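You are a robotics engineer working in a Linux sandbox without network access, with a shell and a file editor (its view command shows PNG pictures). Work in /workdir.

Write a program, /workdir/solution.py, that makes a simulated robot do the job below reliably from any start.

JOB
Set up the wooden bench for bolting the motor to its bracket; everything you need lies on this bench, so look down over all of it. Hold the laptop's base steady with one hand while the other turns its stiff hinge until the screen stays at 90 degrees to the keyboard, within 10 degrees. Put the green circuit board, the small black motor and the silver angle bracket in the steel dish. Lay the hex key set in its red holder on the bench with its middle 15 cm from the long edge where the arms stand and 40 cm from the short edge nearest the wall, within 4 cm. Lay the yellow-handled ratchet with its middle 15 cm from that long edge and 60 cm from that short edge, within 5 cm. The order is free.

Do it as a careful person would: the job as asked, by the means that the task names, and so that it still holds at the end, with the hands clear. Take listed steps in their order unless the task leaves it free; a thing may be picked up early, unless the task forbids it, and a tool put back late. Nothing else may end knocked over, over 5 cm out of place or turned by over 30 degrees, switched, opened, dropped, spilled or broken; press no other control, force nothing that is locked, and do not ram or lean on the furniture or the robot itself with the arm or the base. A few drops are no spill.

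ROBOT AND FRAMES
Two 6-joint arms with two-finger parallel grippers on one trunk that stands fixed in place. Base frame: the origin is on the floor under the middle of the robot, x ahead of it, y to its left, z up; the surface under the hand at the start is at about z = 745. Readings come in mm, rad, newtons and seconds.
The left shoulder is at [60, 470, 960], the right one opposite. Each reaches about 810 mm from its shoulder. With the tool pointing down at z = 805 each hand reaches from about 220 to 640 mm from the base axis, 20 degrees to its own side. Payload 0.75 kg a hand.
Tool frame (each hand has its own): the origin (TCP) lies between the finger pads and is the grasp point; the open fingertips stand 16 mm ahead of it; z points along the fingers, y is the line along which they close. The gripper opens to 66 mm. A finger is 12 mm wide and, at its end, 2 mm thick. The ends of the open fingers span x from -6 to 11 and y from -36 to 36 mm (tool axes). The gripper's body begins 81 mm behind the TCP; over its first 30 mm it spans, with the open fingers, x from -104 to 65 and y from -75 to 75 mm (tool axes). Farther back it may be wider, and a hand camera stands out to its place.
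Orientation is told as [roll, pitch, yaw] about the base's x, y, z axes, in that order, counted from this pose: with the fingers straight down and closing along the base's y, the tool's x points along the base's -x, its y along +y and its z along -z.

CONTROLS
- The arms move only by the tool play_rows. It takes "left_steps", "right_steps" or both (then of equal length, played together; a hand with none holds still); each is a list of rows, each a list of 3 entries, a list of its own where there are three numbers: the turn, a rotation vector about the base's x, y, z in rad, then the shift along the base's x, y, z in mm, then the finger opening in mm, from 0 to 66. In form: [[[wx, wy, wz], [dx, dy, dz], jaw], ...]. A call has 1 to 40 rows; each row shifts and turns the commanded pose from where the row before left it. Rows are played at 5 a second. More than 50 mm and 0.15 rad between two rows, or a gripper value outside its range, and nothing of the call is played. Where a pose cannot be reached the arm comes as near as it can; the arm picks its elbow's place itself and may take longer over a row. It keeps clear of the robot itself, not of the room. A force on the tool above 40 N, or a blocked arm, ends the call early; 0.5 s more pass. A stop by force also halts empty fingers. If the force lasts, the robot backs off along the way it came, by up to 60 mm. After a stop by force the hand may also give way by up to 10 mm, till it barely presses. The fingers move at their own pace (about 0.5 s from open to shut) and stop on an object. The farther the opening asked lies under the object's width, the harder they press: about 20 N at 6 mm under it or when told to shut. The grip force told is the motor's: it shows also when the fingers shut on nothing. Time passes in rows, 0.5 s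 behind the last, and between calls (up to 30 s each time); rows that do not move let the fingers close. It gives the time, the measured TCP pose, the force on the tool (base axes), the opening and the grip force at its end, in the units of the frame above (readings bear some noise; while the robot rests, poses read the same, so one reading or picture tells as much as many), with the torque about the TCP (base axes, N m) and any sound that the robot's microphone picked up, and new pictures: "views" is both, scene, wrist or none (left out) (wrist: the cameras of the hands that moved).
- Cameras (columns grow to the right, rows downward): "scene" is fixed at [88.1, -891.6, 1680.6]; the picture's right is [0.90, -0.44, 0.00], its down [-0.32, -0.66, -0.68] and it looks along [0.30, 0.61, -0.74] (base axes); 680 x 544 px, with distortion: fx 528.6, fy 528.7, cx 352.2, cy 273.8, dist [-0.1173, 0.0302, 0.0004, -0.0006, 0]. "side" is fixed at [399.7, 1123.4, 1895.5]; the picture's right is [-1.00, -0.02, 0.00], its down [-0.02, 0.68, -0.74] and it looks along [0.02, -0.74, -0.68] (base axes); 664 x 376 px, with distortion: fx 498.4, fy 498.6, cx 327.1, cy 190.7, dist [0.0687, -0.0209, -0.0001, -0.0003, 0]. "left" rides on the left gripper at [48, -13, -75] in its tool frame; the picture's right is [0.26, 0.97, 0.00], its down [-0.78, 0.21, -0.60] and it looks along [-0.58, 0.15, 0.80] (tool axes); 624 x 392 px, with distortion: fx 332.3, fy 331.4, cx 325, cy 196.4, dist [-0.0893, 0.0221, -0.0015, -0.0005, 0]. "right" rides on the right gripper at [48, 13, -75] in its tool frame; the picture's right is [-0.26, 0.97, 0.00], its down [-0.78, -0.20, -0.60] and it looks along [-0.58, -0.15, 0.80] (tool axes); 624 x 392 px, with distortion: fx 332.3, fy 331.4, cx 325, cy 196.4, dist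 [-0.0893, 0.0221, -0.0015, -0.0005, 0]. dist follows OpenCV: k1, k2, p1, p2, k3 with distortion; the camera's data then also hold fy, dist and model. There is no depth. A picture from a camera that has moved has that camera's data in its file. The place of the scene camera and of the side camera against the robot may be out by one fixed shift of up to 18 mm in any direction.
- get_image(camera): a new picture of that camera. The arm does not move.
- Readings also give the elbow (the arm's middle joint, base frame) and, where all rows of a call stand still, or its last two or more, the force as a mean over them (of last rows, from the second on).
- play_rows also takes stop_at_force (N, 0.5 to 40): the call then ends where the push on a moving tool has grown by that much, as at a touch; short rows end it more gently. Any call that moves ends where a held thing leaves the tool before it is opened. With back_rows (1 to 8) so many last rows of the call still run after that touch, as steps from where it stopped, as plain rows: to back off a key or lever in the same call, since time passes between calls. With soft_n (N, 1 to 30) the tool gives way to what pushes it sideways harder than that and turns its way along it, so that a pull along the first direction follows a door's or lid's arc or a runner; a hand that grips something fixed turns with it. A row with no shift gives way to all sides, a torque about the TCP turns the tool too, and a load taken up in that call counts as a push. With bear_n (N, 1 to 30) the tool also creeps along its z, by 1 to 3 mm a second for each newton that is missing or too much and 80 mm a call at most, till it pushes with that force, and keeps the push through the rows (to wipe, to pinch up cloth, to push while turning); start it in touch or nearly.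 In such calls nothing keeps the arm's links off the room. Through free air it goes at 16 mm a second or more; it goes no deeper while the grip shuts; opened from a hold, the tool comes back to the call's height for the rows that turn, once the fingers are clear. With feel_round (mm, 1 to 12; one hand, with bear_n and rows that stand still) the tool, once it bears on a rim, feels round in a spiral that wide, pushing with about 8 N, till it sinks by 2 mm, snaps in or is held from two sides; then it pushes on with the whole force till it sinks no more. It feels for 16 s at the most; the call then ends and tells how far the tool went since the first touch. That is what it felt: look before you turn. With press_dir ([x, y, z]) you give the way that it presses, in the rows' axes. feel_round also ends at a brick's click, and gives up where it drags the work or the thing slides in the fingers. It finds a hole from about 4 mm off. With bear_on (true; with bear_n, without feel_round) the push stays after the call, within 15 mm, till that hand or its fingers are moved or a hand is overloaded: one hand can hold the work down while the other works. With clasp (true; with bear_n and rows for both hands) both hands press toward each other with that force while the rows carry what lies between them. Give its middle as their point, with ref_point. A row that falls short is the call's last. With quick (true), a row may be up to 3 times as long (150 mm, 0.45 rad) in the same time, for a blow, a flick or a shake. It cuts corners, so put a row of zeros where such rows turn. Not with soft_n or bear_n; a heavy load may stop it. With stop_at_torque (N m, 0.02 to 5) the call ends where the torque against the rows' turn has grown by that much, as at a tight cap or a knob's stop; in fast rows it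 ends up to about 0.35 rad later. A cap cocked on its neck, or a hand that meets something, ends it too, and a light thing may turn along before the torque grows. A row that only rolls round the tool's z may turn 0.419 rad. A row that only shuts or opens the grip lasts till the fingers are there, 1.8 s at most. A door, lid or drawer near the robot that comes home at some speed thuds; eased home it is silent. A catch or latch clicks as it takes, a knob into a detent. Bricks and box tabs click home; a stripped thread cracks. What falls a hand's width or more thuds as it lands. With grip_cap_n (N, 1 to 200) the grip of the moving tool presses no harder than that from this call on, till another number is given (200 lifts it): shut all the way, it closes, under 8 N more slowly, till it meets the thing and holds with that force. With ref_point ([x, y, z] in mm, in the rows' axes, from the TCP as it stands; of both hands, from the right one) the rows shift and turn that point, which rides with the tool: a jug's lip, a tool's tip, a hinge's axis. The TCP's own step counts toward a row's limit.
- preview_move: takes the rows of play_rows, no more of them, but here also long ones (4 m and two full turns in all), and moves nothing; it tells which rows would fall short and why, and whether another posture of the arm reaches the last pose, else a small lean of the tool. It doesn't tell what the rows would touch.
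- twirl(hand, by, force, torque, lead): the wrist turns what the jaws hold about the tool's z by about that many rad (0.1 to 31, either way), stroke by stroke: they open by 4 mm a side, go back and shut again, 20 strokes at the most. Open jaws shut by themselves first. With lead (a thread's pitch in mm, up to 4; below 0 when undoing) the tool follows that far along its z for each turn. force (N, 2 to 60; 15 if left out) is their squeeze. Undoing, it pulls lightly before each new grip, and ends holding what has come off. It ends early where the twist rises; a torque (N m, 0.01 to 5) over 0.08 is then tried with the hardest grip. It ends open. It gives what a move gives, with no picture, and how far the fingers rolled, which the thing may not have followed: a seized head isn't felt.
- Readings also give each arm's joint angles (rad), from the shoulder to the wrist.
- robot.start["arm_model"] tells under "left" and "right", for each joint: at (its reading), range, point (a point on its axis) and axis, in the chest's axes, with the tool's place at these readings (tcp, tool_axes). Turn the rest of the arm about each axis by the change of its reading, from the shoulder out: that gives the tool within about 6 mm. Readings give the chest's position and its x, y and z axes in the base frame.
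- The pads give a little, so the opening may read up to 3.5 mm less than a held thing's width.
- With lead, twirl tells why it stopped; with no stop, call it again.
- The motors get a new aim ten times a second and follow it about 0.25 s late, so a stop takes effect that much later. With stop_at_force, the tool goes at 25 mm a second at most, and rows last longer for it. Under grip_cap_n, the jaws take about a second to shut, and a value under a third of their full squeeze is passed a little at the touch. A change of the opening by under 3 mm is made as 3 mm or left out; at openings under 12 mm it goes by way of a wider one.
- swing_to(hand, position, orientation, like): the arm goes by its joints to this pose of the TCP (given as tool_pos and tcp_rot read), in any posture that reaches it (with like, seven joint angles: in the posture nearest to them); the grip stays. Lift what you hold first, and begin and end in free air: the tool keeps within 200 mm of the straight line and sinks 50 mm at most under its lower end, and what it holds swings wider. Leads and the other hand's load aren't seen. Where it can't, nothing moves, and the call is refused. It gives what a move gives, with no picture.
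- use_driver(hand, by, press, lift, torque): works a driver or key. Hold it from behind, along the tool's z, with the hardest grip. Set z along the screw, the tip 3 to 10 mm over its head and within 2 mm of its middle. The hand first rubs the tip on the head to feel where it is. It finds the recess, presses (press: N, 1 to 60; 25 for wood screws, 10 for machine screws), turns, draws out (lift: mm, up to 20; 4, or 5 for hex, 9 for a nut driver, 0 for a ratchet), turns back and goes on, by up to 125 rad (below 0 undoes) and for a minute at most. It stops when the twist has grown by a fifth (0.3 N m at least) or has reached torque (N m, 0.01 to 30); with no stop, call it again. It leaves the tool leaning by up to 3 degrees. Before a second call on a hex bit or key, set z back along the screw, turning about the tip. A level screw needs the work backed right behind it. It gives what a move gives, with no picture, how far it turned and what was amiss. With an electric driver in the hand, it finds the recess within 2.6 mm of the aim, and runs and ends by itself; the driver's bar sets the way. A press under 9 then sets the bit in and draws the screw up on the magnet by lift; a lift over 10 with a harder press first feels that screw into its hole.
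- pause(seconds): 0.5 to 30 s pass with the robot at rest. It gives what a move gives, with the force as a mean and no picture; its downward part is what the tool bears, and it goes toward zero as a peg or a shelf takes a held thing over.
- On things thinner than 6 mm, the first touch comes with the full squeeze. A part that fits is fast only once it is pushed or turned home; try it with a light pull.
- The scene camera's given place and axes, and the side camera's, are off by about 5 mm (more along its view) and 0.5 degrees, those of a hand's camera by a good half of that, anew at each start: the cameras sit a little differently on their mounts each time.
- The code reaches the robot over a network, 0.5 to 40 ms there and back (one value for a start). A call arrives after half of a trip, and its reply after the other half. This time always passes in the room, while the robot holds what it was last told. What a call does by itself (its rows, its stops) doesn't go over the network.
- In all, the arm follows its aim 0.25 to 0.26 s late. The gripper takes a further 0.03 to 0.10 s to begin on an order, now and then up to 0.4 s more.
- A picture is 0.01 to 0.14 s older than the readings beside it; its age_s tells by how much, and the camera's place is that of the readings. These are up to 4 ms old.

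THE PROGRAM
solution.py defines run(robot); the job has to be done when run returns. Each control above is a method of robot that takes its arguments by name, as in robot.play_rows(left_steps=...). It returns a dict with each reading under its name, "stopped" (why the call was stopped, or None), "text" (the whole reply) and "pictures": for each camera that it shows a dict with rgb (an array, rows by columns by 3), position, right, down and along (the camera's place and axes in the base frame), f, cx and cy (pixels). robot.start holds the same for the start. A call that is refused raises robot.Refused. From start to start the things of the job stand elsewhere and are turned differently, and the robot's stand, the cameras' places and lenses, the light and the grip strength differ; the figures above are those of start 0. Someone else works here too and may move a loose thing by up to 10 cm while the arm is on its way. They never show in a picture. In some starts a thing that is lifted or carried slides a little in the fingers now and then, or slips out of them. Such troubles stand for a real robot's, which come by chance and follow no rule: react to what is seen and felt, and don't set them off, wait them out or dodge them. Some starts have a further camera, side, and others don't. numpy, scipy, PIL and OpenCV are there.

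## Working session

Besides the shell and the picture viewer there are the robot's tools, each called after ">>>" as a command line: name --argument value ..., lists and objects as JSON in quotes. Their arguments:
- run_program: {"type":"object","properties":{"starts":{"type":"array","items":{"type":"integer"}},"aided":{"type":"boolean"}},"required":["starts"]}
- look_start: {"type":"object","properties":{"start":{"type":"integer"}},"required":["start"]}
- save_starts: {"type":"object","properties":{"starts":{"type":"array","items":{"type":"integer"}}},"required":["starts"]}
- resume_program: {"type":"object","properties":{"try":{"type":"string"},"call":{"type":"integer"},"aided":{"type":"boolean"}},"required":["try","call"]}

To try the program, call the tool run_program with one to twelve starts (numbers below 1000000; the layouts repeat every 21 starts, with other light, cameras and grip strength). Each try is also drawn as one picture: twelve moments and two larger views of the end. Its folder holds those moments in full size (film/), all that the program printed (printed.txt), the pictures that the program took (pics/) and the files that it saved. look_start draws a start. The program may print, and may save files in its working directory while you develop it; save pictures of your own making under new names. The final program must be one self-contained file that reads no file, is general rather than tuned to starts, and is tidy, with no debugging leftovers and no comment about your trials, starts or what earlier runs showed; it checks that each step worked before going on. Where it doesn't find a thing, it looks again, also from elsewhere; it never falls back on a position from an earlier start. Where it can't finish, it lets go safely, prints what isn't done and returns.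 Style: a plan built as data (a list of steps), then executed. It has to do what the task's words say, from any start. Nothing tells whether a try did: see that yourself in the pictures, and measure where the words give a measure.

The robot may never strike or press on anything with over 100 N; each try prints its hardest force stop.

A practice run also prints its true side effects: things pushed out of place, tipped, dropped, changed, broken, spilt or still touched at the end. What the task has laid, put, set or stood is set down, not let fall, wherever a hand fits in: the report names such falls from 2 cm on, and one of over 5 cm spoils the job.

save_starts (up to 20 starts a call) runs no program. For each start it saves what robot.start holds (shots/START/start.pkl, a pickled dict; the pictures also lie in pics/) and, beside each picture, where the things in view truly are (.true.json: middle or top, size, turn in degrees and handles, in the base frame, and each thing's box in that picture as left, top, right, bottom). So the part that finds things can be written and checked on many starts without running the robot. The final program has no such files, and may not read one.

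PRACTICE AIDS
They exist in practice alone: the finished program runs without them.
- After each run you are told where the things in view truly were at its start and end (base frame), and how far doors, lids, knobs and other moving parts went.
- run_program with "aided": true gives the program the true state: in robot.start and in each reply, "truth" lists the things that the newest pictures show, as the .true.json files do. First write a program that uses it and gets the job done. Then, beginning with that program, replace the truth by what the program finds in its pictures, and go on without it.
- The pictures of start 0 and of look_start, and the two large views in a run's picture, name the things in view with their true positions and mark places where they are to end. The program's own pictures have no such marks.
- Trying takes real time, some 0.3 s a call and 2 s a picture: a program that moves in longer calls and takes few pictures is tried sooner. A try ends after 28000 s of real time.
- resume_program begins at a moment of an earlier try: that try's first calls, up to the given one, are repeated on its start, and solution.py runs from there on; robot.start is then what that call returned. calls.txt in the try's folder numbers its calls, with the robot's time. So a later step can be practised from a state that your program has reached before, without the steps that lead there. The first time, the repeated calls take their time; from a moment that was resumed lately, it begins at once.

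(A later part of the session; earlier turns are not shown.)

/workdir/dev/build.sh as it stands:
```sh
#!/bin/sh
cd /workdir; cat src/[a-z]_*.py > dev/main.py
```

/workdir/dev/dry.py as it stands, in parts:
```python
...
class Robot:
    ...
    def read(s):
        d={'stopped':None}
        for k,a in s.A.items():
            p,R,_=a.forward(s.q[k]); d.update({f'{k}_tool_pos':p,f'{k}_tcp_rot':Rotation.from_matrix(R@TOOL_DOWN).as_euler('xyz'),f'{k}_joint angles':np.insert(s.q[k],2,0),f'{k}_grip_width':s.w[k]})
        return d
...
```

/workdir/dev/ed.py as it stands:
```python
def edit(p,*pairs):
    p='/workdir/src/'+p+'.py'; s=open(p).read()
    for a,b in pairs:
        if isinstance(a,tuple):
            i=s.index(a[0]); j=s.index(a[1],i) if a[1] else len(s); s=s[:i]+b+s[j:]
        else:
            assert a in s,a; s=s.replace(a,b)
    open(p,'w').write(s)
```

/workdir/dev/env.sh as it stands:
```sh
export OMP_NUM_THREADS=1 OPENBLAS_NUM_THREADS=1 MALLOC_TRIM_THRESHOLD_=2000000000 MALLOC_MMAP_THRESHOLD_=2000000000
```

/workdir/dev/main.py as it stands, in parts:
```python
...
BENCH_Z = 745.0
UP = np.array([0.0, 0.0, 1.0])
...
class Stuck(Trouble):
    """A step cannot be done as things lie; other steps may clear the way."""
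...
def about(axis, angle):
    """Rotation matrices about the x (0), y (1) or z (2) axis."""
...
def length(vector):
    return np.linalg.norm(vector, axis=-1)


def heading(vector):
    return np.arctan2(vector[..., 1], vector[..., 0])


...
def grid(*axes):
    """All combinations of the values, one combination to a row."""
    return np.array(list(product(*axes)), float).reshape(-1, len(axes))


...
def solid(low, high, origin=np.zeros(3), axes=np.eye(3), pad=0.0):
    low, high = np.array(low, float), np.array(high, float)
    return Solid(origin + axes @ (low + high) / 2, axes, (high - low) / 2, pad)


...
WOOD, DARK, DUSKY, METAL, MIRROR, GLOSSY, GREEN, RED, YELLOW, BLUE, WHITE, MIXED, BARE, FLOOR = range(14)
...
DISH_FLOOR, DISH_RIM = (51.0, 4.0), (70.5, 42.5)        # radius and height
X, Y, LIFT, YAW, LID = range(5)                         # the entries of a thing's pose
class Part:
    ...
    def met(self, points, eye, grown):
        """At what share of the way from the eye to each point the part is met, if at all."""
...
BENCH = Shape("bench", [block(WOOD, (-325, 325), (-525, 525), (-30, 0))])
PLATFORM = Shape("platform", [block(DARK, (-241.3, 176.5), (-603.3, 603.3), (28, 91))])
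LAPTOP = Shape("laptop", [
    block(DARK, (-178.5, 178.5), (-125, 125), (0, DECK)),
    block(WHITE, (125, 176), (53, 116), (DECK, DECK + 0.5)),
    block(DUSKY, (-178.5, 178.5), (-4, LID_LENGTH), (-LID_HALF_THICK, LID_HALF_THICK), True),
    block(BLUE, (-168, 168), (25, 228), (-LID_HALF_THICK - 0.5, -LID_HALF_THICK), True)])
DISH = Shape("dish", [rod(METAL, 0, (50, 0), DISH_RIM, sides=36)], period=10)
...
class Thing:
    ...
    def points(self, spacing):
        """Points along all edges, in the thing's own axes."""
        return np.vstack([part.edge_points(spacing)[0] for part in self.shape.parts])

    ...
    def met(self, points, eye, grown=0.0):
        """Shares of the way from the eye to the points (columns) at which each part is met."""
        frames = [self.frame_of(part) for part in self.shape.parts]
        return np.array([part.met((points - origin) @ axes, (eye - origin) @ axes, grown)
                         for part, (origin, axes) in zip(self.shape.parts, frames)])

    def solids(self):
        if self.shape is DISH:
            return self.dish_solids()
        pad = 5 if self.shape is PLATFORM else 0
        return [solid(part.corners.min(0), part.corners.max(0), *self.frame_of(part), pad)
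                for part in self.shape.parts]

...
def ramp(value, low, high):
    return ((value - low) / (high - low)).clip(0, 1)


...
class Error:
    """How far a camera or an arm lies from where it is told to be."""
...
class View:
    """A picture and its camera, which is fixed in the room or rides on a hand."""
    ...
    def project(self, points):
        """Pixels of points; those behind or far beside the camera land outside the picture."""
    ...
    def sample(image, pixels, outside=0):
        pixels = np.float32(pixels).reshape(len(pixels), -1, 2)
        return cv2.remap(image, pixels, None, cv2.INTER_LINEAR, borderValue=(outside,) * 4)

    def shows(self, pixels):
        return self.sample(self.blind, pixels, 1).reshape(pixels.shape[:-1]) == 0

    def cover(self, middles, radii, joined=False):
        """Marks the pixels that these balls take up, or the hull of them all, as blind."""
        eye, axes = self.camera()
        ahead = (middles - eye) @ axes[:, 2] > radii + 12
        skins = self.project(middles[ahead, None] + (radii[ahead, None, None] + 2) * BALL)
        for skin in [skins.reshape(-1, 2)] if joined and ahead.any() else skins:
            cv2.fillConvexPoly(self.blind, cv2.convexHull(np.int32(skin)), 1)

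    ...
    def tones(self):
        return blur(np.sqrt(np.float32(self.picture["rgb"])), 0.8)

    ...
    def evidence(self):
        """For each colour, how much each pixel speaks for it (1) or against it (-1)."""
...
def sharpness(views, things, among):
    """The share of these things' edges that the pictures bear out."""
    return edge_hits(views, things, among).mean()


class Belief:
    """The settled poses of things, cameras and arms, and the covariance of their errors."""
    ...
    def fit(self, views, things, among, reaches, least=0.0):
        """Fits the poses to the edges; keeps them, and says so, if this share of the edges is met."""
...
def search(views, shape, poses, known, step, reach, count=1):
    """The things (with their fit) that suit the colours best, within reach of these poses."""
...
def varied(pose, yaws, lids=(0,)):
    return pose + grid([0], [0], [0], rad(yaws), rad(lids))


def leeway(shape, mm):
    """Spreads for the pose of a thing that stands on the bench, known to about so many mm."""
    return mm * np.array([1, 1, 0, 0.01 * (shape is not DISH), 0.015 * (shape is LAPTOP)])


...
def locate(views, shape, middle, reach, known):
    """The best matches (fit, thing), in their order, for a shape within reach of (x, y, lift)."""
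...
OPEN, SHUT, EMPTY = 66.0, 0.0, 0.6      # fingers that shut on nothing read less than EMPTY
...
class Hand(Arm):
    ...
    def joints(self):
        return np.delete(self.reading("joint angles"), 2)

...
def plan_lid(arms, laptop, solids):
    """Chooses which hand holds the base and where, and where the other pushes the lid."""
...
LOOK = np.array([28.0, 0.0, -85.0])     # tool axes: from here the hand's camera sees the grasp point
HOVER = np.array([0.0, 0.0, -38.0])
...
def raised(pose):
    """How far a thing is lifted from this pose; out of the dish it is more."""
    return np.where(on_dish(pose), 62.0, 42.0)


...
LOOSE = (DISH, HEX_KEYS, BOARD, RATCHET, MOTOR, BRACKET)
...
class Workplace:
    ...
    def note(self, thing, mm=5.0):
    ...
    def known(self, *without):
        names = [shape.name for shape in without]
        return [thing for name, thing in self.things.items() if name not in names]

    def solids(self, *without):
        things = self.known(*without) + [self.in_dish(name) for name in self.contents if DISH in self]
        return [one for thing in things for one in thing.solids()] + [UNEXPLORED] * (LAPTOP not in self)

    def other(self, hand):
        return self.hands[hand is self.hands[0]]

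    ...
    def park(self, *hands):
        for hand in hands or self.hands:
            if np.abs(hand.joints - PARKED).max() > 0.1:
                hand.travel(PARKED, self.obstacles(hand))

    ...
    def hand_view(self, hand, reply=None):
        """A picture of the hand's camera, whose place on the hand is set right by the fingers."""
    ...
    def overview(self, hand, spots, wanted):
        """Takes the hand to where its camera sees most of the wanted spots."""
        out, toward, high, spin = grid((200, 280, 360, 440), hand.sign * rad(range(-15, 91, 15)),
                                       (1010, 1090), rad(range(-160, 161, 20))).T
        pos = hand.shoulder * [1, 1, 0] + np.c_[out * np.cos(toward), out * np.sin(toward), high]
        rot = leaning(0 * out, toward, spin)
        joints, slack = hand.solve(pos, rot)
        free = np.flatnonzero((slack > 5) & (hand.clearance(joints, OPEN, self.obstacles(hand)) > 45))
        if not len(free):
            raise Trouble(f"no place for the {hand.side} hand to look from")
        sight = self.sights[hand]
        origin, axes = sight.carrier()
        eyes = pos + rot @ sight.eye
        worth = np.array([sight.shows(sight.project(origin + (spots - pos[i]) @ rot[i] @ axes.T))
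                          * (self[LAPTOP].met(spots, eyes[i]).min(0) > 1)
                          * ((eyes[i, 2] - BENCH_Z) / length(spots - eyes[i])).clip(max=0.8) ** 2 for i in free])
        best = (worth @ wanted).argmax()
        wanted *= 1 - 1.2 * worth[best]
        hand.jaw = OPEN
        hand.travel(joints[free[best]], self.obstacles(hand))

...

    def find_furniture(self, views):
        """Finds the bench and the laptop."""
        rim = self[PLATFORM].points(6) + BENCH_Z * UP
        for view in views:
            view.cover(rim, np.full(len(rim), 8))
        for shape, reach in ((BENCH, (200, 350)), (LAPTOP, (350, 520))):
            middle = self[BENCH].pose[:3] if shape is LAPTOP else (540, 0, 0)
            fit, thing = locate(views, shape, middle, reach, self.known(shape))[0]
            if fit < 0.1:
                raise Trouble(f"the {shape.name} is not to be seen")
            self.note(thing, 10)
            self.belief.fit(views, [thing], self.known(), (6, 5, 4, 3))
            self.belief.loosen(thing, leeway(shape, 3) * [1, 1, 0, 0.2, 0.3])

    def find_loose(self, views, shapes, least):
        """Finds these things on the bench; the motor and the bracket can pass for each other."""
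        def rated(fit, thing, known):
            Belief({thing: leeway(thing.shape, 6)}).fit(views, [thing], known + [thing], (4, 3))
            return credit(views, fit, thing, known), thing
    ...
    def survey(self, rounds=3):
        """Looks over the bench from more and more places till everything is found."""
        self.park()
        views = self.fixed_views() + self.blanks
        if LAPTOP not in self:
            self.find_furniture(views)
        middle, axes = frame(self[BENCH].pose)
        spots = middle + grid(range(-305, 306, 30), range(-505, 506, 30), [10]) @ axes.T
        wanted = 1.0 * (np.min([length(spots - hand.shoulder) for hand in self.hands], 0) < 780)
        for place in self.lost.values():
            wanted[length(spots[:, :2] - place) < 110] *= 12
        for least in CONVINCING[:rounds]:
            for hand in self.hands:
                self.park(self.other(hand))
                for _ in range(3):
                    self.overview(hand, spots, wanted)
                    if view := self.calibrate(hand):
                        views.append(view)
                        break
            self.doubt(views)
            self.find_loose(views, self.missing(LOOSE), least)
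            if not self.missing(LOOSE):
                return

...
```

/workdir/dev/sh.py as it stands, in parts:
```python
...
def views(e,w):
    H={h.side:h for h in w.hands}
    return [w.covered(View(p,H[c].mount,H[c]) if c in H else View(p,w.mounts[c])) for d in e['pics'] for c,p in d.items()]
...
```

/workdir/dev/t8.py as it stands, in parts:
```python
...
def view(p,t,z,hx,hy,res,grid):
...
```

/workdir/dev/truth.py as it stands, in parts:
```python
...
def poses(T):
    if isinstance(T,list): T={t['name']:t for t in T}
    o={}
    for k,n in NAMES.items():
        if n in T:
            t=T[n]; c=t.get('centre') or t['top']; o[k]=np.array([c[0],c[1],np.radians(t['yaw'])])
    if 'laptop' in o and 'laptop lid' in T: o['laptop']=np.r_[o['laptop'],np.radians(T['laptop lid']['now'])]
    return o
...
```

```bash
cd /workdir/dev; . ./env.sh; awk 'length>112 {print FILENAME":"FNR": "length}' ../src/*.py; python - <<'E'
import ast,re
s=open('/workdir/dev/main.py').read(); t=ast.parse(s)
names=[]
for n in ast.walk(t):
    if isinstance(n,(ast.FunctionDef,ast.ClassDef)): names.append(n.name)
    if isinstance(n,ast.Name) and isinstance(n.ctx,ast.Store): names.append(n.id)
    if isinstance(n,ast.Attribute) and isinstance(n.ctx,ast.Store): names.append(n.attr)
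    if isinstance(n,ast.alias): names.append((n.asname or n.name).split('.')[0])
print([n for n in set(names) if len(re.findall(r'\b'+n+r'\b',s))<2])
E
awk 'length>112 {print FILENAME":"FNR": "$0}' ../src/*.py
```

```text
../src/b_shapes.py:154: 114
../src/c_view.py:62: 115
../src/c_view.py:116: 114
../src/c_view.py:118: 131
../src/c_view.py:265: 115
../src/c_view.py:287: 118
../src/c_view.py:380: 116
../src/c_view.py:389: 113
../src/c_view.py:393: 115
../src/e_lid.py:6: 136
../src/f_moves.py:45: 120
../src/g_world.py:138: 113
../src/h_skills.py:66: 116
../src/h_skills.py:91: 113
['X', 'run', '__contains__', 'Y', '__getitem__']
../src/b_shapes.py:154:         return [solid((0, -15, -2), (length(wall), 15, 0), origin + about(2, angle) @ np.insert(DISH_FLOOR, 1, 0),
../src/c_view.py:62:             self.picture["cy"] + self.picture["fy"] * (y * gain + 2 * p2 * x * y + p1 * (square + 2 * y * y))], -1)
../src/c_view.py:116:             woody, dark, dusky, metal, np.maximum(0.7 * metal, 1.1 * dimmed - 0.5), np.maximum(dark, 0.7 * metal),
../src/c_view.py:118:             np.maximum(ramp(bluer, 0.5, 0.7) + foreign - 1, 0.5 * dusky), 2 * ramp(light, -0.3, 0.1) * np.maximum(grey, glare) - 1,
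../src/c_view.py:265:             slopes = np.hstack([(outline.slopes(self.means) * outline.across).sum(2) for outline in seen]).T @ root
../src/c_view.py:287:     inside, outside = (view.sample(view.tones.mean(2), view.project(origin + (moved + depth * marks[:, 3:]) @ axes.T))
../src/c_view.py:380:     return fit + 0.7 * sum(sharpness([view], [thing], known + [thing]) for view in views) - 0.3 * clash * len(views)
../src/c_view.py:389:         matches += search([view], shape, varied(pose, [0] if shape is DISH else range(-18, 19, 6)), known, 2, 20)
../src/c_view.py:393:         Belief({thing: leeway(shape, 8) + 5 * np.eye(5)[LIFT]}).fit([view], [thing], known + [thing], (9, 6, 4, 3))
../src/e_lid.py:6: BARE_DECK = np.array([(u, v, min(178 - abs(u), v - 23, 125 - v)) for u, v in grid((-164, -145, -105, 112, 145, 164), (36, 55, 85, 110))]
../src/f_moves.py:45:     stations = [pos + UP * raised(poses[rows, None])] + [pos + rot @ way for way in (0 * HOVER, HOVER / 2, HOVER, LOOK)]
../src/g_world.py:138:                           * ((eyes[i, 2] - BENCH_Z) / length(spots - eyes[i])).clip(max=0.8) ** 2 for i in free])
../src/h_skills.py:66:             plan_lid(work.hands, laptop.slid(travel * frame(laptop.pose)[1][:, 0]).pose, work.solids(LAPTOP, BENCH))
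../src/h_skills.py:91:         holder, pos, rot, pusher, spot, push_rot, face = plan_lid(work.hands, laptop, work.solids(LAPTOP, BENCH))
```

```bash
cd /workdir/dev; . ./env.sh; cp main.py /tmp/main_before.py; python - <<'E'
from ed import edit
edit('b_shapes',('X, Y, LIFT, YAW, LID = range(5)                         # the entries of a thing\'s pose',
 'LIFT, YAW, LID = 2, 3, 4                                # a thing\'s pose is (x, y, lift, yaw, lid angle)'),
(('        return [solid((0, -15, -2)',None),'''        return [solid((0, -15, -2), (length(wall), 15, 0), origin + axes @ np.insert(DISH_FLOOR, 1, 0),
                      axes @ about(1, -heading(wall))) for axes in about(2, np.arange(16) * np.pi / 8)]


'''))
edit('c_view',(('''        return np.stack([
            self.picture["cx"]''','    @staticmethod'),'''        right = x * gain + 2 * p1 * x * y + p2 * (square + 2 * x * x)
        down = y * gain + 2 * p2 * x * y + p1 * (square + 2 * y * y)
        return np.stack([self.picture["cx"] + self.picture["f"] * right,
                         self.picture["cy"] + self.picture["fy"] * down], -1)

'''),
(('''        return np.array([
            woody, dark''','class Outline'),'''        return {WOOD: woody, FLOOR: -woody, BARE: -0.6 * foreign, MIXED: 1.3 * foreign - 0.3,
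                DARK: dark, DUSKY: dusky, METAL: metal, GLOSSY: np.maximum(dark, 0.7 * metal),
                MIRROR: np.maximum(0.7 * metal, 1.1 * dimmed - 0.5),
                GREEN: green + foreign - 1, RED: red + foreign - 1,
                YELLOW: np.maximum(yellow + foreign - 1, -0.3),
                BLUE: np.maximum(ramp(bluer, 0.5, 0.7) + foreign - 1, 0.5 * dusky),
                WHITE: 2 * ramp(light, -0.3, 0.1) * np.maximum(grey, glare) - 1}


'''),
('''            slopes = np.hstack([(outline.slopes(self.means) * outline.across).sum(2) for outline in seen]).T @ root
''','''            slopes = np.hstack([(outline.slopes(self.means) * outline.across).sum(2) for outline in seen])
            slopes = slopes.T @ root
'''),
('''    inside, outside = (view.sample(view.tones.mean(2), view.project(origin + (moved + depth * marks[:, 3:]) @ axes.T))
                       for depth in (0.5, -0.5))
''','''    sides = (view.project(origin + (moved + depth * marks[:, 3:]) @ axes.T) for depth in (0.5, -0.5))
    inside, outside = (view.sample(view.tones.mean(2), pixels) for pixels in sides)
'''),
('''    return fit + 0.7 * sum(sharpness([view], [thing], known + [thing]) for view in views) - 0.3 * clash * len(views)
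''','''    return fit + sum(0.7 * sharpness([view], [thing], known + [thing]) - 0.3 * clash for view in views)
'''),
('''    for pose in [*varied(matches[0][1].pose, flips), expected.pose]:
        matches += search([view], shape, varied(pose, [0] if shape is DISH else range(-18, 19, 6)), known, 2, 20)
''','''    turns = [0] if shape is DISH else range(-18, 19, 6)
    for pose in [*varied(matches[0][1].pose, flips), expected.pose]:
        matches += search([view], shape, varied(pose, turns), known, 2, 20)
'''),
('''        Belief({thing: leeway(shape, 8) + 5 * np.eye(5)[LIFT]}).fit([view], [thing], known + [thing], (9, 6, 4, 3))
''','''        floating = Belief({thing: leeway(shape, 8) + 5 * np.eye(5)[LIFT]})
        floating.fit([view], [thing], known + [thing], (9, 6, 4, 3))
'''))
edit('e_lid',('''BARE_DECK = np.array([(u, v, min(178 - abs(u), v - 23, 125 - v)) for u, v in grid((-164, -145, -105, 112, 145, 164), (36, 55, 85, 110))]
''','''BARE_DECK = np.array([(u, v, min(178 - abs(u), v - 23, 125 - v))
                      for u, v in grid((-164, -145, -105, 112, 145, 164), (36, 55, 85, 110))]
'''))
edit('f_moves',('''    stations = [pos + UP * raised(poses[rows, None])] + [pos + rot @ way for way in (0 * HOVER, HOVER / 2, HOVER, LOOK)]
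''','''    stations = [pos + UP * raised(poses[rows, None]), pos] + [pos + rot @ way for way in (HOVER / 2, HOVER, LOOK)]
'''.replace('''    stations = [pos + UP * raised(poses[rows, None]), pos] + [pos + rot @ way for way in (HOVER / 2, HOVER, LOOK)]
''','''    stations = [pos + UP * raised(poses[rows, None]), pos]
    stations += [pos + rot @ way for way in (HOVER / 2, HOVER, LOOK)]
''')))
edit('g_world',('''                          * ((eyes[i, 2] - BENCH_Z) / length(spots - eyes[i])).clip(max=0.8) ** 2 for i in free])
''','''                          * ((eyes[i, 2] - BENCH_Z) / length(spots - eyes[i])).clip(max=0.8) ** 2
                          for i in free])
'''))
edit('h_skills',('''    laptop = work[LAPTOP]
    for travel in (15,''','''    laptop, solids = work[LAPTOP], work.solids(LAPTOP, BENCH)
    for travel in (15,'''),
('[:, 0]).pose, work.solids(LAPTOP, BENCH))','[:, 0]).pose, solids)'),
('''    laptop = work[LAPTOP].pose
    try:
        holder, pos, rot, pusher, spot, push_rot, face = plan_lid(work.hands, laptop, work.solids(LAPTOP, BENCH))
''','''    laptop, solids = work[LAPTOP].pose, work.solids(LAPTOP, BENCH)
    try:
        holder, pos, rot, pusher, spot, push_rot, face = plan_lid(work.hands, laptop, solids)
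'''))
E
sh build.sh; cat > k4.py <<'E'
import sys,pickle,importlib.util,numpy as np
def load(p,n):
    s=importlib.util.spec_from_file_location(n,p); m=importlib.util.module_from_spec(s); s.loader.exec_module(m); return m
a,b=load('/tmp/main_before.py','a'),load('/workdir/dev/main.py','b')
st=pickle.load(open('/workdir/shots/5/start.pkl','rb'))
for c in ('scene','side','left'):
    va,vb=(m.View(st['pictures'][c],m.Error(6)) for m in (a,b))
    print([(vb.evidence[k].dtype.name,float(np.abs(va.evidence[k]-vb.evidence[k]).max().round(4))) for k in range(14)])
E
python k4.py; grep -n "evidence" *.py | grep -v "^main" | head
```

```text
[('float32', 0.0), ('float32', 0.0), ('float32', 0.0), ('float32', 0.0), ('float32', 0.0), ('float32', 0.0), ('float32', 0.0), ('float32', 0.0), ('float32', 0.0), ('float32', 0.0), ('float32', 0.0), ('float32', 0.0), ('float32', 0.0), ('float32', 0.0)]
[('float32', 0.0), ('float32', 0.0), ('float32', 0.0), ('float32', 0.0), ('float32', 0.0), ('float32', 0.0), ('float32', 0.0), ('float32', 0.0), ('float32', 0.0), ('float32', 0.0), ('float32', 0.0), ('float32', 0.0), ('float32', 0.0), ('float32', 0.0)]
[('float32', 0.0), ('float32', 0.0), ('float32', 0.0), ('float32', 0.0), ('float32', 0.0), ('float32', 0.0), ('float32', 0.0), ('float32', 0.0), ('float32', 0.0), ('float32', 0.0), ('float32', 0.0), ('float32', 0.0), ('float32', 0.0), ('float32', 0.0)]
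b2.py:9:        ev=np.uint8(((v.evidence[METAL]+1)*127*(1-v.blind)+v.blind*127).clip(0,255))
k4.py:8:    print([(vb.evidence[k].dtype.name,float(np.abs(va.evidence[k]-vb.evidence[k]).max().round(4))) for k in range(14)])
m4.py:9:    ims.append(crop(np.uint8(np.dstack([v.evidence[BLUE],v.evidence[DARK],v.evidence[BARE]]).clip(-1,1)*127+127)*(1-v.blind[...,None])))
v7.py:4:    st,i=a.split(':'); l=pickle.load(open(f'runs/013_start{st}/log.pkl','rb'))[int(i)]; v=mkview(l); E=v.evidence
```

```bash
cd /workdir/dev; . ./env.sh; python - <<'E'
from ed import edit
edit('g_world',(('''        sight = self.sights[hand]''','''        best = (worth'''),'''        sight, tall = self.sights[hand], self.known(BENCH, *LOOSE)
        origin, axes = sight.carrier()
        eyes = pos + rot @ sight.eye
        worth = np.array([sight.shows(sight.project(origin + (spots - pos[i]) @ rot[i] @ axes.T))
                          * np.all([thing.met(spots, eyes[i]).min(0) > 1 for thing in tall], 0)
                          * ((eyes[i, 2] - BENCH_Z) / length(spots - eyes[i])).clip(max=0.8) ** 2
                          for i in free])
'''),
('''        hand.jaw = OPEN
        hand.travel(joints[free[best]]''','''        hand.jaw = OPEN
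        hand.travel(joints[free[best]]'''),
('''        """Takes the hand to where its camera sees most of the wanted spots."""
''','''        """Takes the hand to where its camera sees most of the wanted spots."""
        self.park(self.other(hand))
'''),
('''                self.park(self.other(hand))
                for _ in range(3):''','''                for _ in range(3):'''),
(('    def find_furniture','            self.note(thing, 10)'),'''    def find_furniture(self, views):
        """Finds the bench and the laptop; what the fixed cameras do not show, the hands look for."""
        rim = self[PLATFORM].points(6) + BENCH_Z * UP
        for view in views:
            view.cover(rim, np.full(len(rim), 8))
        ahead = grid(range(200, 900, 30), range(-600, 601, 30), [BENCH_Z])
        wanted = np.ones(len(ahead))
        for shape, reach in ((BENCH, (200, 350)), (LAPTOP, (350, 520))):
            middle = self[BENCH].pose[:3] if shape is LAPTOP else (540, 0, 0)
            for hand in self.hands * 2:
                fit, thing = locate(views, shape, middle, reach, self.known(shape))[0]
                if fit > 0.1:
                    break
                self.overview(hand, ahead, wanted)
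                views.append(self.hand_view(hand))
            else:
                raise Stuck(f"the {shape.name} is not to be seen")
'''))
E
sh build.sh; cp main.py ../solution.py; python - <<'E'
from tr import *
import main
for s in (200,201,202,203,204,205,206,207,208,209,210,211): print(s,s%21,end='; ')
E
sed -n 1,12p sv.py
```

```text
200 11; 201 12; 202 13; 203 14; 204 15; 205 16; 206 17; 207 18; 208 19; 209 20; 210 0; 211 1; from diag import *
def mk(d):
    v=View(d['picture'],Error(6)); v.blind=d['blind']; v.camera=lambda c=d['camera']:c; v.fixed=d['fixed']; return v
def survey(p):
    d=pickle.load(open(p if '/' in p else f'/workdir/dev/surveys/{p}.pkl','rb'))
    d['views']=[mk(v) for v in d['views']]; d['truth']={k:Thing(SH.get(k,PLATFORM),p) for k,p in d['truth'].items()}
    d['known']={n:Thing(byname(n),p) for n,p in d['known'].items()}
    return d
ALL=sorted(glob.glob('/workdir/dev/surveys/*.pkl'))
```

>>> run_program --starts '[200,201,202,203,204,205,206,207,208,209,210,211]'

```text
start 200: the program ran to its end; ended at 513 s after 179 calls; force stops 0; side effects: none; picture: runs/023_start200/film.png
truly, at the start (base frame, mm): laptop middle [612.0, -245.0, 754.0], turned -87.0 degrees; laptop lid middle [415.0, -254.0, 857.0], turned to 130.3 degrees (shut 0.0, open 135.0); driver board middle [310.0, -30.0, 754.0], turned -83.0 degrees; steel parts dish middle [418.0, 280.0, 767.0], turned -170.0 degrees; stepper motor middle [385.0, -174.0, 774.0], turned -113.0 degrees; angle bracket middle [395.0, -84.0, 760.0], turned -139.0 degrees; hex key set middle [317.0, 124.0, 759.0], turned -109.0 degrees; packing bench top [475.0, -125.0, 745.0], turned -90.0 degrees; ratchet middle [306.0, -402.0, 761.0], turned -30.0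 degrees
truly, at the end (base frame, mm): laptop middle [612.0, -245.0, 754.0], turned -87.0 degrees; laptop lid middle [492.0, -250.0, 887.0], turned to 89.7 degrees (shut 0.0, open 135.0); driver board middle [412.0, 287.0, 758.0], turned -136.0 degrees; steel parts dish middle [418.0, 280.0, 767.0], turned -170.0 degrees; stepper motor middle [439.0, 260.0, 779.0], turned 44.0 degrees; angle bracket middle [414.0, 293.0, 782.0], turned 43.0 degrees; hex key set middle [299.0, -8.0, 759.0], turned -96.0 degrees; packing bench top [475.0, -125.0, 745.0], turned -90.0 degrees; ratchet middle [303.0, -198.0, 761.0], turned 60.0 degrees
truly, parts that move: laptop lid turns from 0 (shut) to 135 (open) degrees: 130.3 at the start, 89.7 to 130.6 on the way, 89.7 at the end; laptop power button slides from 0 (shut) to 2 (open) mm: -0 at the start, -0 to -0 on the way, -0 at the end
lay the hex key set at its place: the hex key set lies otherwise than planned

start 201: the program ran to its end; ended at 556 s after 201 calls; force stops 0; side effects: dish was pushed out of place; picture: runs/023_start201/film.png
truly, at the start (base frame, mm): laptop middle [668.0, -111.0, 754.0], turned -4.0 degrees; laptop lid middle [654.0, -307.0, 857.0], turned to 130.3 degrees (shut 0.0, open 135.0); driver board middle [297.0, 40.0, 754.0], turned -2.0 degrees; steel parts dish middle [484.0, 144.0, 767.0], turned -123.0 degrees; stepper motor middle [214.0, -81.0, 774.0], turned -6.0 degrees; angle bracket middle [399.0, -101.0, 760.0], turned -116.0 degrees; hex key set middle [313.0, 181.0, 759.0], turned 111.0 degrees; packing bench top [475.0, -25.0, 745.0], turned -90.0 degrees; ratchet middle [257.0, -375.0, 761.0], turned -109.0 degrees; laptop power button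 middle [511.0, -200.0, 764.0], slid to -0.0 (shut 0.0, open 2.0)
truly, at the end (base frame, mm): laptop middle [668.0, -111.0, 754.0], turned -4.0 degrees; laptop lid middle [660.0, -228.0, 886.0], turned to 87.9 degrees (shut 0.0, open 135.0); driver board middle [626.0, 279.0, 759.0], turned 105.0 degrees; steel parts dish middle [636.0, 283.0, 767.0], turned -119.0 degrees; stepper motor middle [664.0, 287.0, 780.0], turned 104.0 degrees; angle bracket middle [622.0, 269.0, 784.0], turned 14.0 degrees; hex key set middle [305.0, 96.0, 759.0], turned 90.0 degrees; packing bench top [475.0, -25.0, 745.0], turned -90.0 degrees; ratchet middle [301.0, -104.0, 761.0], turned 118.0 degrees
truly, parts that move: laptop lid turns from 0 (shut) to 135 (open) degrees: 130.3 at the start, 87.9 to 130.7 on the way, 87.9 at the end; laptop power button slides from 0 (shut) to 2 (open) mm: -0 at the start, -0 to -0 on the way, -0 at the end
put the circuit board in the dish: the dish does not stay in one place

start 202: the program ran to its end; ended at 476 s after 176 calls; force stops 0; side effects: none; picture: runs/023_start202/film.png
truly, at the start (base frame, mm): laptop middle [670.0, -123.0, 754.0], turned -180.0 degrees; laptop lid middle [669.0, 74.0, 857.0], turned to 130.3 degrees (shut 0.0, open 135.0); driver board middle [380.0, -45.0, 754.0], turned -33.0 degrees; steel parts dish middle [497.0, 333.0, 767.0], turned 29.0 degrees; stepper motor middle [425.0, -254.0, 774.0], turned -109.0 degrees; angle bracket middle [371.0, -160.0, 760.0], turned 53.0 degrees; hex key set middle [296.0, 308.0, 759.0], turned -52.0 degrees; packing bench top [525.0, -75.0, 745.0], turned -90.0 degrees; ratchet middle [406.0, -389.0, 761.0], turned 172.0 degrees
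truly, at the end (base frame, mm): laptop middle [670.0, -123.0, 754.0], turned -180.0 degrees; laptop lid middle [670.0, -5.0, 887.0], turned to 88.4 degrees (shut 0.0, open 135.0); driver board middle [490.0, 333.0, 758.0], turned -90.0 degrees; steel parts dish middle [501.0, 332.0, 767.0], turned 29.0 degrees; stepper motor middle [530.0, 330.0, 780.0], turned -90.0 degrees; angle bracket middle [485.0, 331.0, 782.0], turned 1.0 degrees; hex key set middle [352.0, 44.0, 759.0], turned -120.0 degrees; packing bench top [525.0, -75.0, 745.0], turned -90.0 degrees; ratchet middle [353.0, -155.0, 761.0], turned -120.0 degrees
truly, parts that move: laptop lid turns from 0 (shut) to 135 (open) degrees: 130.3 at the start, 88.4 to 130.6 on the way, 88.4 at the end; laptop power button slides from 0 (shut) to 2 (open) mm: -0 at the start, -0 to -0 on the way, -0 at the end
put the motor in the dish: the motor lies otherwise than planned

start 203: the program ran to its end; ended at 456 s after 153 calls; force stops 0; side effects: none; picture: runs/023_start203/film.png
truly, at the start (base frame, mm): laptop middle [647.0, -150.0, 754.0], turned 164.0 degrees; laptop lid middle [700.0, 39.0, 857.0], turned to 130.3 degrees (shut 0.0, open 135.0); driver board middle [374.0, -22.0, 754.0], turned -23.0 degrees; steel parts dish middle [466.0, 281.0, 767.0], turned 49.0 degrees; stepper motor middle [362.0, -281.0, 774.0], turned 150.0 degrees; angle bracket middle [277.0, -66.0, 760.0], turned -110.0 degrees; hex key set middle [241.0, 354.0, 759.0], turned 70.0 degrees; packing bench top [475.0, -75.0, 745.0], turned -90.0 degrees; ratchet middle [348.0, -497.0, 761.0], turned 82.0 degrees
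truly, at the end (base frame, mm): laptop middle [647.0, -150.0, 754.0], turned 164.0 degrees; laptop lid middle [681.0, -31.0, 886.0], turned to 91.2 degrees (shut 0.0, open 135.0); driver board middle [456.0, 286.0, 760.0], turned -134.0 degrees; steel parts dish middle [465.0, 279.0, 767.0], turned 50.0 degrees; stepper motor middle [485.0, 260.0, 779.0], turned 136.0 degrees; angle bracket middle [456.0, 289.0, 784.0], turned 44.0 degrees; hex key set middle [305.0, 40.0, 759.0], turned 87.0 degrees; packing bench top [475.0, -75.0, 745.0], turned -90.0 degrees; ratchet middle [299.0, -145.0, 761.0], turned 120.0 degrees
truly, parts that move: laptop lid turns from 0 (shut) to 135 (open) degrees: 130.3 at the start, 91.2 to 130.8 on the way, 91.2 at the end; laptop power button slides from 0 (shut) to 2 (open) mm: -0 at the start, -0 to -0 on the way, -0 at the end
put the motor in the dish: the motor lies otherwise than planned

start 204: the program ran to its end; ended at 423 s after 156 calls; force stops 0; side effects: none; picture: runs/023_start204/film.png
truly, at the start (base frame, mm): laptop middle [687.0, -221.0, 754.0], turned -91.0 degrees; laptop lid middle [490.0, -217.0, 857.0], turned to 130.3 degrees (shut 0.0, open 135.0); driver board middle [490.0, -123.0, 754.0], turned -77.0 degrees; steel parts dish middle [592.0, 113.0, 767.0], turned -5.0 degrees; stepper motor middle [343.0, -184.0, 774.0], turned -77.0 degrees; angle bracket middle [375.0, -18.0, 760.0], turned 22.0 degrees; hex key set middle [228.0, 27.0, 759.0], turned -76.0 degrees; packing bench top [525.0, -175.0, 745.0], turned -90.0 degrees; ratchet middle [406.0, -514.0, 761.0], turned 38.0 degrees
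truly, at the end (base frame, mm): laptop middle [687.0, -221.0, 754.0], turned -91.0 degrees; laptop lid middle [562.0, -219.0, 886.0], turned to 92.0 degrees (shut 0.0, open 135.0); driver board middle [594.0, 120.0, 758.0], turned -82.0 degrees; steel parts dish middle [584.0, 118.0, 767.0], turned -2.0 degrees; stepper motor middle [558.0, 117.0, 779.0], turned 6.0 degrees; angle bracket middle [603.0, 115.0, 782.0], turned 6.0 degrees; hex key set middle [351.0, -51.0, 759.0], turned -84.0 degrees; packing bench top [525.0, -175.0, 745.0], turned -90.0 degrees; ratchet middle [354.0, -249.0, 761.0], turned -45.0 degrees
truly, parts that move: laptop lid turns from 0 (shut) to 135 (open) degrees: 130.3 at the start, 92 to 130.5 on the way, 92 at the end; laptop power button slides from 0 (shut) to 2 (open) mm: -0 at the start, -0 to -0 on the way, -0 at the end

start 205: the program ran to its end; ended at 466 s after 155 calls; force stops 0; side effects: none; picture: runs/023_start205/film.png
truly, at the start (base frame, mm): laptop middle [634.0, -66.0, 754.0], turned -8.0 degrees; laptop lid middle [608.0, -261.0, 857.0], turned to 130.3 degrees (shut 0.0, open 135.0); driver board middle [356.0, 105.0, 754.0], turned -30.0 degrees; steel parts dish middle [441.0, 320.0, 767.0], turned 70.0 degrees; stepper motor middle [286.0, -231.0, 774.0], turned 8.0 degrees; angle bracket middle [252.0, 11.0, 760.0], turned -10.0 degrees; hex key set middle [252.0, 293.0, 759.0], turned -114.0 degrees; packing bench top [475.0, -25.0, 745.0], turned -90.0 degrees; ratchet middle [438.0, -414.0, 761.0], turned 121.0 degrees; laptop power button middle [472.0, -145.0, 764.0], slid to -0.0 (shut 0.0, open 2.0)
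truly, at the end (base frame, mm): laptop middle [634.0, -66.0, 754.0], turned -8.0 degrees; laptop lid middle [619.0, -181.0, 886.0], turned to 87.6 degrees (shut 0.0, open 135.0); driver board middle [442.0, 334.0, 760.0], turned -1.0 degrees; steel parts dish middle [440.0, 323.0, 767.0], turned 71.0 degrees; stepper motor middle [441.0, 294.0, 779.0], turned 89.0 degrees; angle bracket middle [432.0, 342.0, 784.0], turned -92.0 degrees; hex key set middle [304.0, 95.0, 759.0], turned -104.0 degrees; packing bench top [475.0, -25.0, 745.0], turned -90.0 degrees; ratchet middle [305.0, -108.0, 761.0], turned -61.0 degrees
truly, parts that move: laptop lid turns from 0 (shut) to 135 (open) degrees: 130.3 at the start, 87.6 to 130.7 on the way, 87.6 at the end; laptop power button slides from 0 (shut) to 2 (open) mm: -0 at the start, -0 to -0 on the way, -0 at the end

start 206: the program ran to its end; ended at 774 s after 279 calls; force stops 6, the hardest at 40 N; side effects: none; picture: runs/023_start206/film.png
truly, at the start (base frame, mm): laptop middle [641.0, 296.0, 754.0], turned -130.0 degrees; laptop lid middle [489.0, 421.0, 857.0], turned to 130.3 degrees (shut 0.0, open 135.0); driver board middle [392.0, 201.0, 754.0], turned 29.0 degrees; steel parts dish middle [329.0, 390.0, 767.0], turned -120.0 degrees; stepper motor middle [435.0, -22.0, 774.0], turned -93.0 degrees; angle bracket middle [486.0, 110.0, 760.0], turned -6.0 degrees; hex key set middle [234.0, 104.0, 759.0], turned -174.0 degrees; packing bench top [566.0, 177.0, 745.0], turned -45.0 degrees; ratchet middle [629.0, -133.0, 761.0], turned -45.0 degrees
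truly, at the end (base frame, mm): laptop middle [627.0, 281.0, 754.0], turned -128.0 degrees; laptop lid middle [532.0, 355.0, 887.0], turned to 89.5 degrees (shut 0.0, open 135.0); driver board middle [324.0, 375.0, 760.0], turned 151.0 degrees; steel parts dish middle [329.0, 385.0, 767.0], turned -120.0 degrees; stepper motor middle [346.0, 403.0, 779.0], turned -29.0 degrees; angle bracket middle [321.0, 369.0, 784.0], turned -120.0 degrees; hex key set middle [356.0, 140.0, 759.0], turned 135.0 degrees; packing bench top [566.0, 177.0, 745.0], turned -45.0 degrees; ratchet middle [499.0, -1.0, 761.0], turned 3.0 degrees
truly, parts that move: laptop lid turns from 0 (shut) to 135 (open) degrees: 130.3 at the start, 89.5 to 135 on the way, 89.5 at the end; laptop power button slides from 0 (shut) to 2 (open) mm: -0 at the start, -0 to -0 on the way, -0 at the end
lay the ratchet at its place: the ratchet is not where it was

start 207: the program ran to its end; ended at 384 s after 133 calls; force stops 1, the hardest at 40 N; side effects: none; picture: runs/023_start207/film.png
truly, at the start (base frame, mm): laptop middle [646.0, -160.0, 754.0], turned -82.0 degrees; laptop lid middle [451.0, -187.0, 857.0], turned to 130.3 degrees (shut 0.0, open 135.0); driver board middle [368.0, -15.0, 754.0], turned 27.0 degrees; steel parts dish middle [443.0, 271.0, 767.0], turned -123.0 degrees; stepper motor middle [313.0, -101.0, 774.0], turned 20.0 degrees; angle bracket middle [382.0, -103.0, 760.0], turned -53.0 degrees; hex key set middle [289.0, 177.0, 759.0], turned -91.0 degrees; ratchet middle [320.0, -318.0, 761.0], turned 5.0 degrees
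truly, at the end (base frame, mm): laptop middle [646.0, -160.0, 754.0], turned -82.0 degrees; laptop lid middle [522.0, -177.0, 886.0], turned to 92.3 degrees (shut 0.0, open 135.0); driver board middle [435.0, 278.0, 758.0], turned -137.0 degrees; steel parts dish middle [441.0, 271.0, 767.0], turned -125.0 degrees; stepper motor middle [464.0, 250.0, 779.0], turned 44.0 degrees; angle bracket middle [439.0, 279.0, 782.0], turned 44.0 degrees; hex key set middle [299.0, -14.0, 759.0], turned -90.0 degrees; packing bench top [475.0, -125.0, 745.0], turned -90.0 degrees; ratchet middle [302.0, -198.0, 761.0], turned 60.0 degrees
truly, parts that move: laptop lid turns from 0 (shut) to 135 (open) degrees: 130.3 at the start, 92.3 to 130.5 on the way, 92.3 at the end; laptop power button slides from 0 (shut) to 2 (open) mm: -0 at the start, -0 to -0 on the way, -0 at the end

start 208: the program ran to its end; ended at 588 s after 211 calls; force stops 0; side effects: none; picture: runs/023_start208/film.png
truly, at the start (base frame, mm): laptop middle [630.0, -130.0, 754.0], turned -90.0 degrees; laptop lid middle [433.0, -130.0, 857.0], turned to 130.3 degrees (shut 0.0, open 135.0); driver board middle [255.0, -15.0, 754.0], turned -142.0 degrees; steel parts dish middle [436.0, 175.0, 767.0], turned 72.0 degrees; stepper motor middle [288.0, -230.0, 774.0], turned -68.0 degrees; angle bracket middle [455.0, 2.0, 760.0], turned 9.0 degrees; hex key set middle [247.0, 189.0, 759.0], turned 111.0 degrees; packing bench top [525.0, -125.0, 745.0], turned -90.0 degrees; ratchet middle [340.0, -420.0, 761.0], turned -98.0 degrees
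truly, at the end (base frame, mm): laptop middle [630.0, -130.0, 754.0], turned -90.0 degrees; laptop lid middle [506.0, -130.0, 886.0], turned to 91.4 degrees (shut 0.0, open 135.0); driver board middle [452.0, 173.0, 760.0], turned -91.0 degrees; steel parts dish middle [440.0, 173.0, 767.0], turned 72.0 degrees; stepper motor middle [412.0, 177.0, 779.0], turned -91.0 degrees; angle bracket middle [456.0, 170.0, 784.0], turned -91.0 degrees; hex key set middle [353.0, -3.0, 759.0], turned -46.0 degrees; packing bench top [525.0, -125.0, 745.0], turned -90.0 degrees; ratchet middle [347.0, -200.0, 761.0], turned -62.0 degrees
truly, parts that move: laptop lid turns from 0 (shut) to 135 (open) degrees: 130.3 at the start, 91.4 to 130.5 on the way, 91.4 at the end; laptop power button slides from 0 (shut) to 2 (open) mm: -0 at the start, -0 to -0 on the way, -0 at the end
lay the hex key set at its place: what the left hand held has slipped
lay the ratchet at its place: what the right hand held has slipped

start 209: the program ran to its end; ended at 475 s after 174 calls; force stops 0; side effects: none; picture: runs/023_start209/film.png
truly, at the start (base frame, mm): laptop middle [668.0, -114.0, 754.0], turned -72.0 degrees; laptop lid middle [481.0, -174.0, 857.0], turned to 130.3 degrees (shut 0.0, open 135.0); driver board middle [345.0, 40.0, 754.0], turned -51.0 degrees; steel parts dish middle [455.0, 218.0, 767.0], turned 115.0 degrees; stepper motor middle [223.0, -161.0, 774.0], turned -87.0 degrees; angle bracket middle [309.0, -174.0, 760.0], turned 141.0 degrees; hex key set middle [294.0, 307.0, 759.0], turned -5.0 degrees; packing bench top [475.0, -125.0, 745.0], turned -90.0 degrees; ratchet middle [390.0, -429.0, 761.0], turned 33.0 degrees
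truly, at the end (base frame, mm): laptop middle [668.0, -114.0, 754.0], turned -72.0 degrees; laptop lid middle [558.0, -149.0, 886.0], turned to 87.4 degrees (shut 0.0, open 135.0); driver board middle [454.0, 206.0, 758.0], turned 1.0 degrees; steel parts dish middle [454.0, 216.0, 767.0], turned 115.0 degrees; stepper motor middle [456.0, 245.0, 779.0], turned 91.0 degrees; angle bracket middle [462.0, 202.0, 782.0], turned 91.0 degrees; hex key set middle [304.0, -9.0, 759.0], turned -90.0 degrees; packing bench top [475.0, -125.0, 745.0], turned -90.0 degrees; ratchet middle [302.0, -202.0, 761.0], turned -59.0 degrees
truly, parts that move: laptop lid turns from 0 (shut) to 135 (open) degrees: 130.3 at the start, 87.4 to 130.5 on the way, 87.4 at the end; laptop power button slides from 0 (shut) to 2 (open) mm: -0 at the start, -0 to -0 on the way, -0 at the end

start 210: the program ran to its end; ended at 495 s after 176 calls; force stops 0; side effects: none; picture: runs/023_start210/film.png
truly, at the start (base frame, mm): laptop middle [671.0, -146.0, 754.0], turned -78.0 degrees; laptop lid middle [479.0, -188.0, 857.0], turned to 130.3 degrees (shut 0.0, open 135.0); driver board middle [365.0, 43.0, 754.0], turned -126.0 degrees; steel parts dish middle [535.0, 221.0, 767.0], turned -14.0 degrees; stepper motor middle [417.0, -145.0, 774.0], turned 14.0 degrees; angle bracket middle [470.0, -75.0, 760.0], turned 93.0 degrees; hex key set middle [251.0, 92.0, 759.0], turned -9.0 degrees; packing bench top [525.0, -75.0, 745.0], turned -90.0 degrees; ratchet middle [410.0, -452.0, 761.0], turned 154.0 degrees
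truly, at the end (base frame, mm): laptop middle [671.0, -146.0, 754.0], turned -78.0 degrees; laptop lid middle [548.0, -173.0, 886.0], turned to 92.6 degrees (shut 0.0, open 135.0); driver board middle [542.0, 233.0, 758.0], turned -31.0 degrees; steel parts dish middle [536.0, 226.0, 767.0], turned -14.0 degrees; stepper motor middle [524.0, 201.0, 779.0], turned 149.0 degrees; angle bracket middle [549.0, 236.0, 782.0], turned 59.0 degrees; hex key set middle [353.0, 43.0, 759.0], turned 74.0 degrees; packing bench top [525.0, -75.0, 745.0], turned -90.0 degrees; ratchet middle [344.0, -154.0, 761.0], turned -139.0 degrees
truly, parts that move: laptop lid turns from 0 (shut) to 135 (open) degrees: 130.3 at the start, 92.6 to 130.6 on the way, 92.6 at the end; laptop power button slides from 0 (shut) to 2 (open) mm: -0 at the start, -0 to -0 on the way, -0 at the end
put the circuit board in the dish: the circuit board lies otherwise than planned

start 211: the program ran to its end; ended at 498 s after 175 calls; force stops 0; side effects: none; picture: runs/023_start211/film.png
truly, at the start (base frame, mm): laptop middle [671.0, -120.0, 754.0], turned -124.0 degrees; laptop lid middle [508.0, -10.0, 857.0], turned to 130.3 degrees (shut 0.0, open 135.0); driver board middle [367.0, 38.0, 754.0], turned -120.0 degrees; steel parts dish middle [566.0, 217.0, 767.0], turned -175.0 degrees; stepper motor middle [276.0, -322.0, 774.0], turned -157.0 degrees; angle bracket middle [263.0, -99.0, 760.0], turned -153.0 degrees; hex key set middle [362.0, 302.0, 759.0], turned 55.0 degrees; packing bench top [525.0, -125.0, 745.0], turned -90.0 degrees; ratchet middle [356.0, -417.0, 761.0], turned 74.0 degrees
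truly, at the end (base frame, mm): laptop middle [671.0, -120.0, 754.0], turned -124.0 degrees; laptop lid middle [573.0, -54.0, 887.0], turned to 88.7 degrees (shut 0.0, open 135.0); driver board middle [560.0, 222.0, 758.0], turned 60.0 degrees; steel parts dish middle [567.0, 217.0, 767.0], turned -175.0 degrees; stepper motor middle [592.0, 201.0, 779.0], turned -120.0 degrees; angle bracket middle [560.0, 220.0, 782.0], turned 60.0 degrees; hex key set middle [356.0, -3.0, 759.0], turned 60.0 degrees; packing bench top [525.0, -125.0, 745.0], turned -90.0 degrees; ratchet middle [345.0, -199.0, 761.0], turned 134.0 degrees
truly, parts that move: laptop lid turns from 0 (shut) to 135 (open) degrees: 130.3 at the start, 88.7 to 130.5 on the way, 88.7 at the end; laptop power button slides from 0 (shut) to 2 (open) mm: -0 at the start, -0 to -0 on the way, -0 at the end
put the motor in the dish: the motor lies otherwise than planned
```

```bash
cd /workdir; ls runs/023_start201 runs/023_start201/pics | tr '\n' ' ' | sed 's/[0-9]*_[a-z]*.json//g'; echo; sed -n 1,110p runs/023_start201/calls.txt | cut -c1-170
```

```text
runs/023_start201: calls.txt film film.png pics printed.txt solution.py  runs/023_start201/pics:  000_left.png  000_right.png  000_scene.png  000_side.png  004_scene.png  005_side.png  008_left.png  012_right.png  016_scene.png  017_side.png  018_left.png  026_right.png  029_scene.png  030_side.png  033_scene.png  034_side.png  042_scene.png  043_side.png  046_left.png  048_left.png  056_left.png  058_left.png  061_left.png  072_left.png  075_left.png  077_left.png  085_left.png  094_left.png  097_right.png  100_right.png  115_right.png  119_left.png  121_left.png  130_left.png  138_left.png  142_right.png  144_right.png  159_right.png  162_left.png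  165_left.png  172_left.png  181_left.png  183_left.png  185_left.png  201_left.png  205_right.png  207_right.png  223_right.png  225_scene.png  226_side.png  227_scene.png  228_side.png  229_scene.png  230_side.png 
1 5.1 s play_rows
2 8.9 s play_rows
3 8.9 s get_image
4 9.0 s get_image
5 37.6 s play_rows
6 37.6 s get_image
7 42.1 s play_rows
8 48.0 s play_rows
9 48.0 s get_image
10 69.4 s play_rows
11 73.9 s play_rows
12 73.9 s get_image
13 74.0 s get_image
14 96.0 s get_image
15 98.0 s play_rows
16 99.7 s play_rows
17 102.2 s play_rows
18 112.7 s play_rows
19 112.7 s get_image
20 119.6 s play_rows
21 119.6 s get_image
22 119.7 s get_image
23 140.7 s play_rows
24 140.7 s get_image
25 140.7 s get_image
26 161.3 s play_rows
27 167.9 s play_rows
28 170.0 s play_rows
29 171.9 s play_rows
30 176.5 s play_rows
31 176.5 s get_image
32 176.5 s get_image
33 200.3 s play_rows
34 200.3 s get_image
35 204.3 s play_rows
36 204.3 s get_image
37 207.3 s play_rows
38 208.8 s play_rows
39 210.3 s play_rows
40 211.6 s play_rows
41 213.7 s play_rows
42 217.0 s play_rows
43 217.0 s get_image
44 219.8 s play_rows
45 219.8 s get_image
46 222.8 s play_rows
47 222.8 s get_image
48 225.1 s play_rows
49 230.9 s play_rows
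50 232.8 s play_rows
51 234.3 s play_rows
52 236.2 s play_rows
53 238.2 s play_rows
54 240.5 s play_rows
55 242.6 s play_rows
56 243.9 s play_rows
57 243.9 s get_image
58 253.7 s play_rows
59 253.7 s get_image
60 257.4 s play_rows
61 257.4 s get_image
62 260.8 s play_rows
63 262.4 s play_rows
64 263.9 s play_rows
65 265.2 s play_rows
66 267.3 s play_rows
67 272.3 s play_rows
68 272.3 s get_image
69 274.8 s play_rows
70 276.5 s play_rows
71 278.6 s play_rows
72 280.8 s play_rows
73 283.1 s play_rows
74 285.2 s play_rows
75 286.5 s play_rows
76 286.5 s get_image
77 294.0 s play_rows
78 297.6 s play_rows
79 297.6 s get_image
80 301.1 s play_rows
81 301.1 s get_image
82 304.1 s play_rows
83 305.6 s play_rows
84 306.9 s play_rows
85 308.2 s play_rows
86 310.4 s play_rows
87 312.4 s play_rows
88 313.9 s play_rows
89 315.4 s play_rows
90 317.1 s play_rows
91 319.1 s play_rows
92 321.2 s play_rows
93 323.3 s play_rows
94 324.6 s play_rows
95 324.6 s get_image
96 330.5 s play_rows
97 334.0 s play_rows
98 334.0 s get_image
99 337.4 s play_rows
100 337.4 s get_image
101 340.0 s play_rows
102 341.6 s play_rows
103 342.9 s play_rows
104 344.2 s play_rows
105 346.3 s play_rows
106 347.8 s play_rows
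107 353.8 s play_rows
108 353.8 s get_image
109 356.0 s play_rows
110 357.7 s play_rows
```

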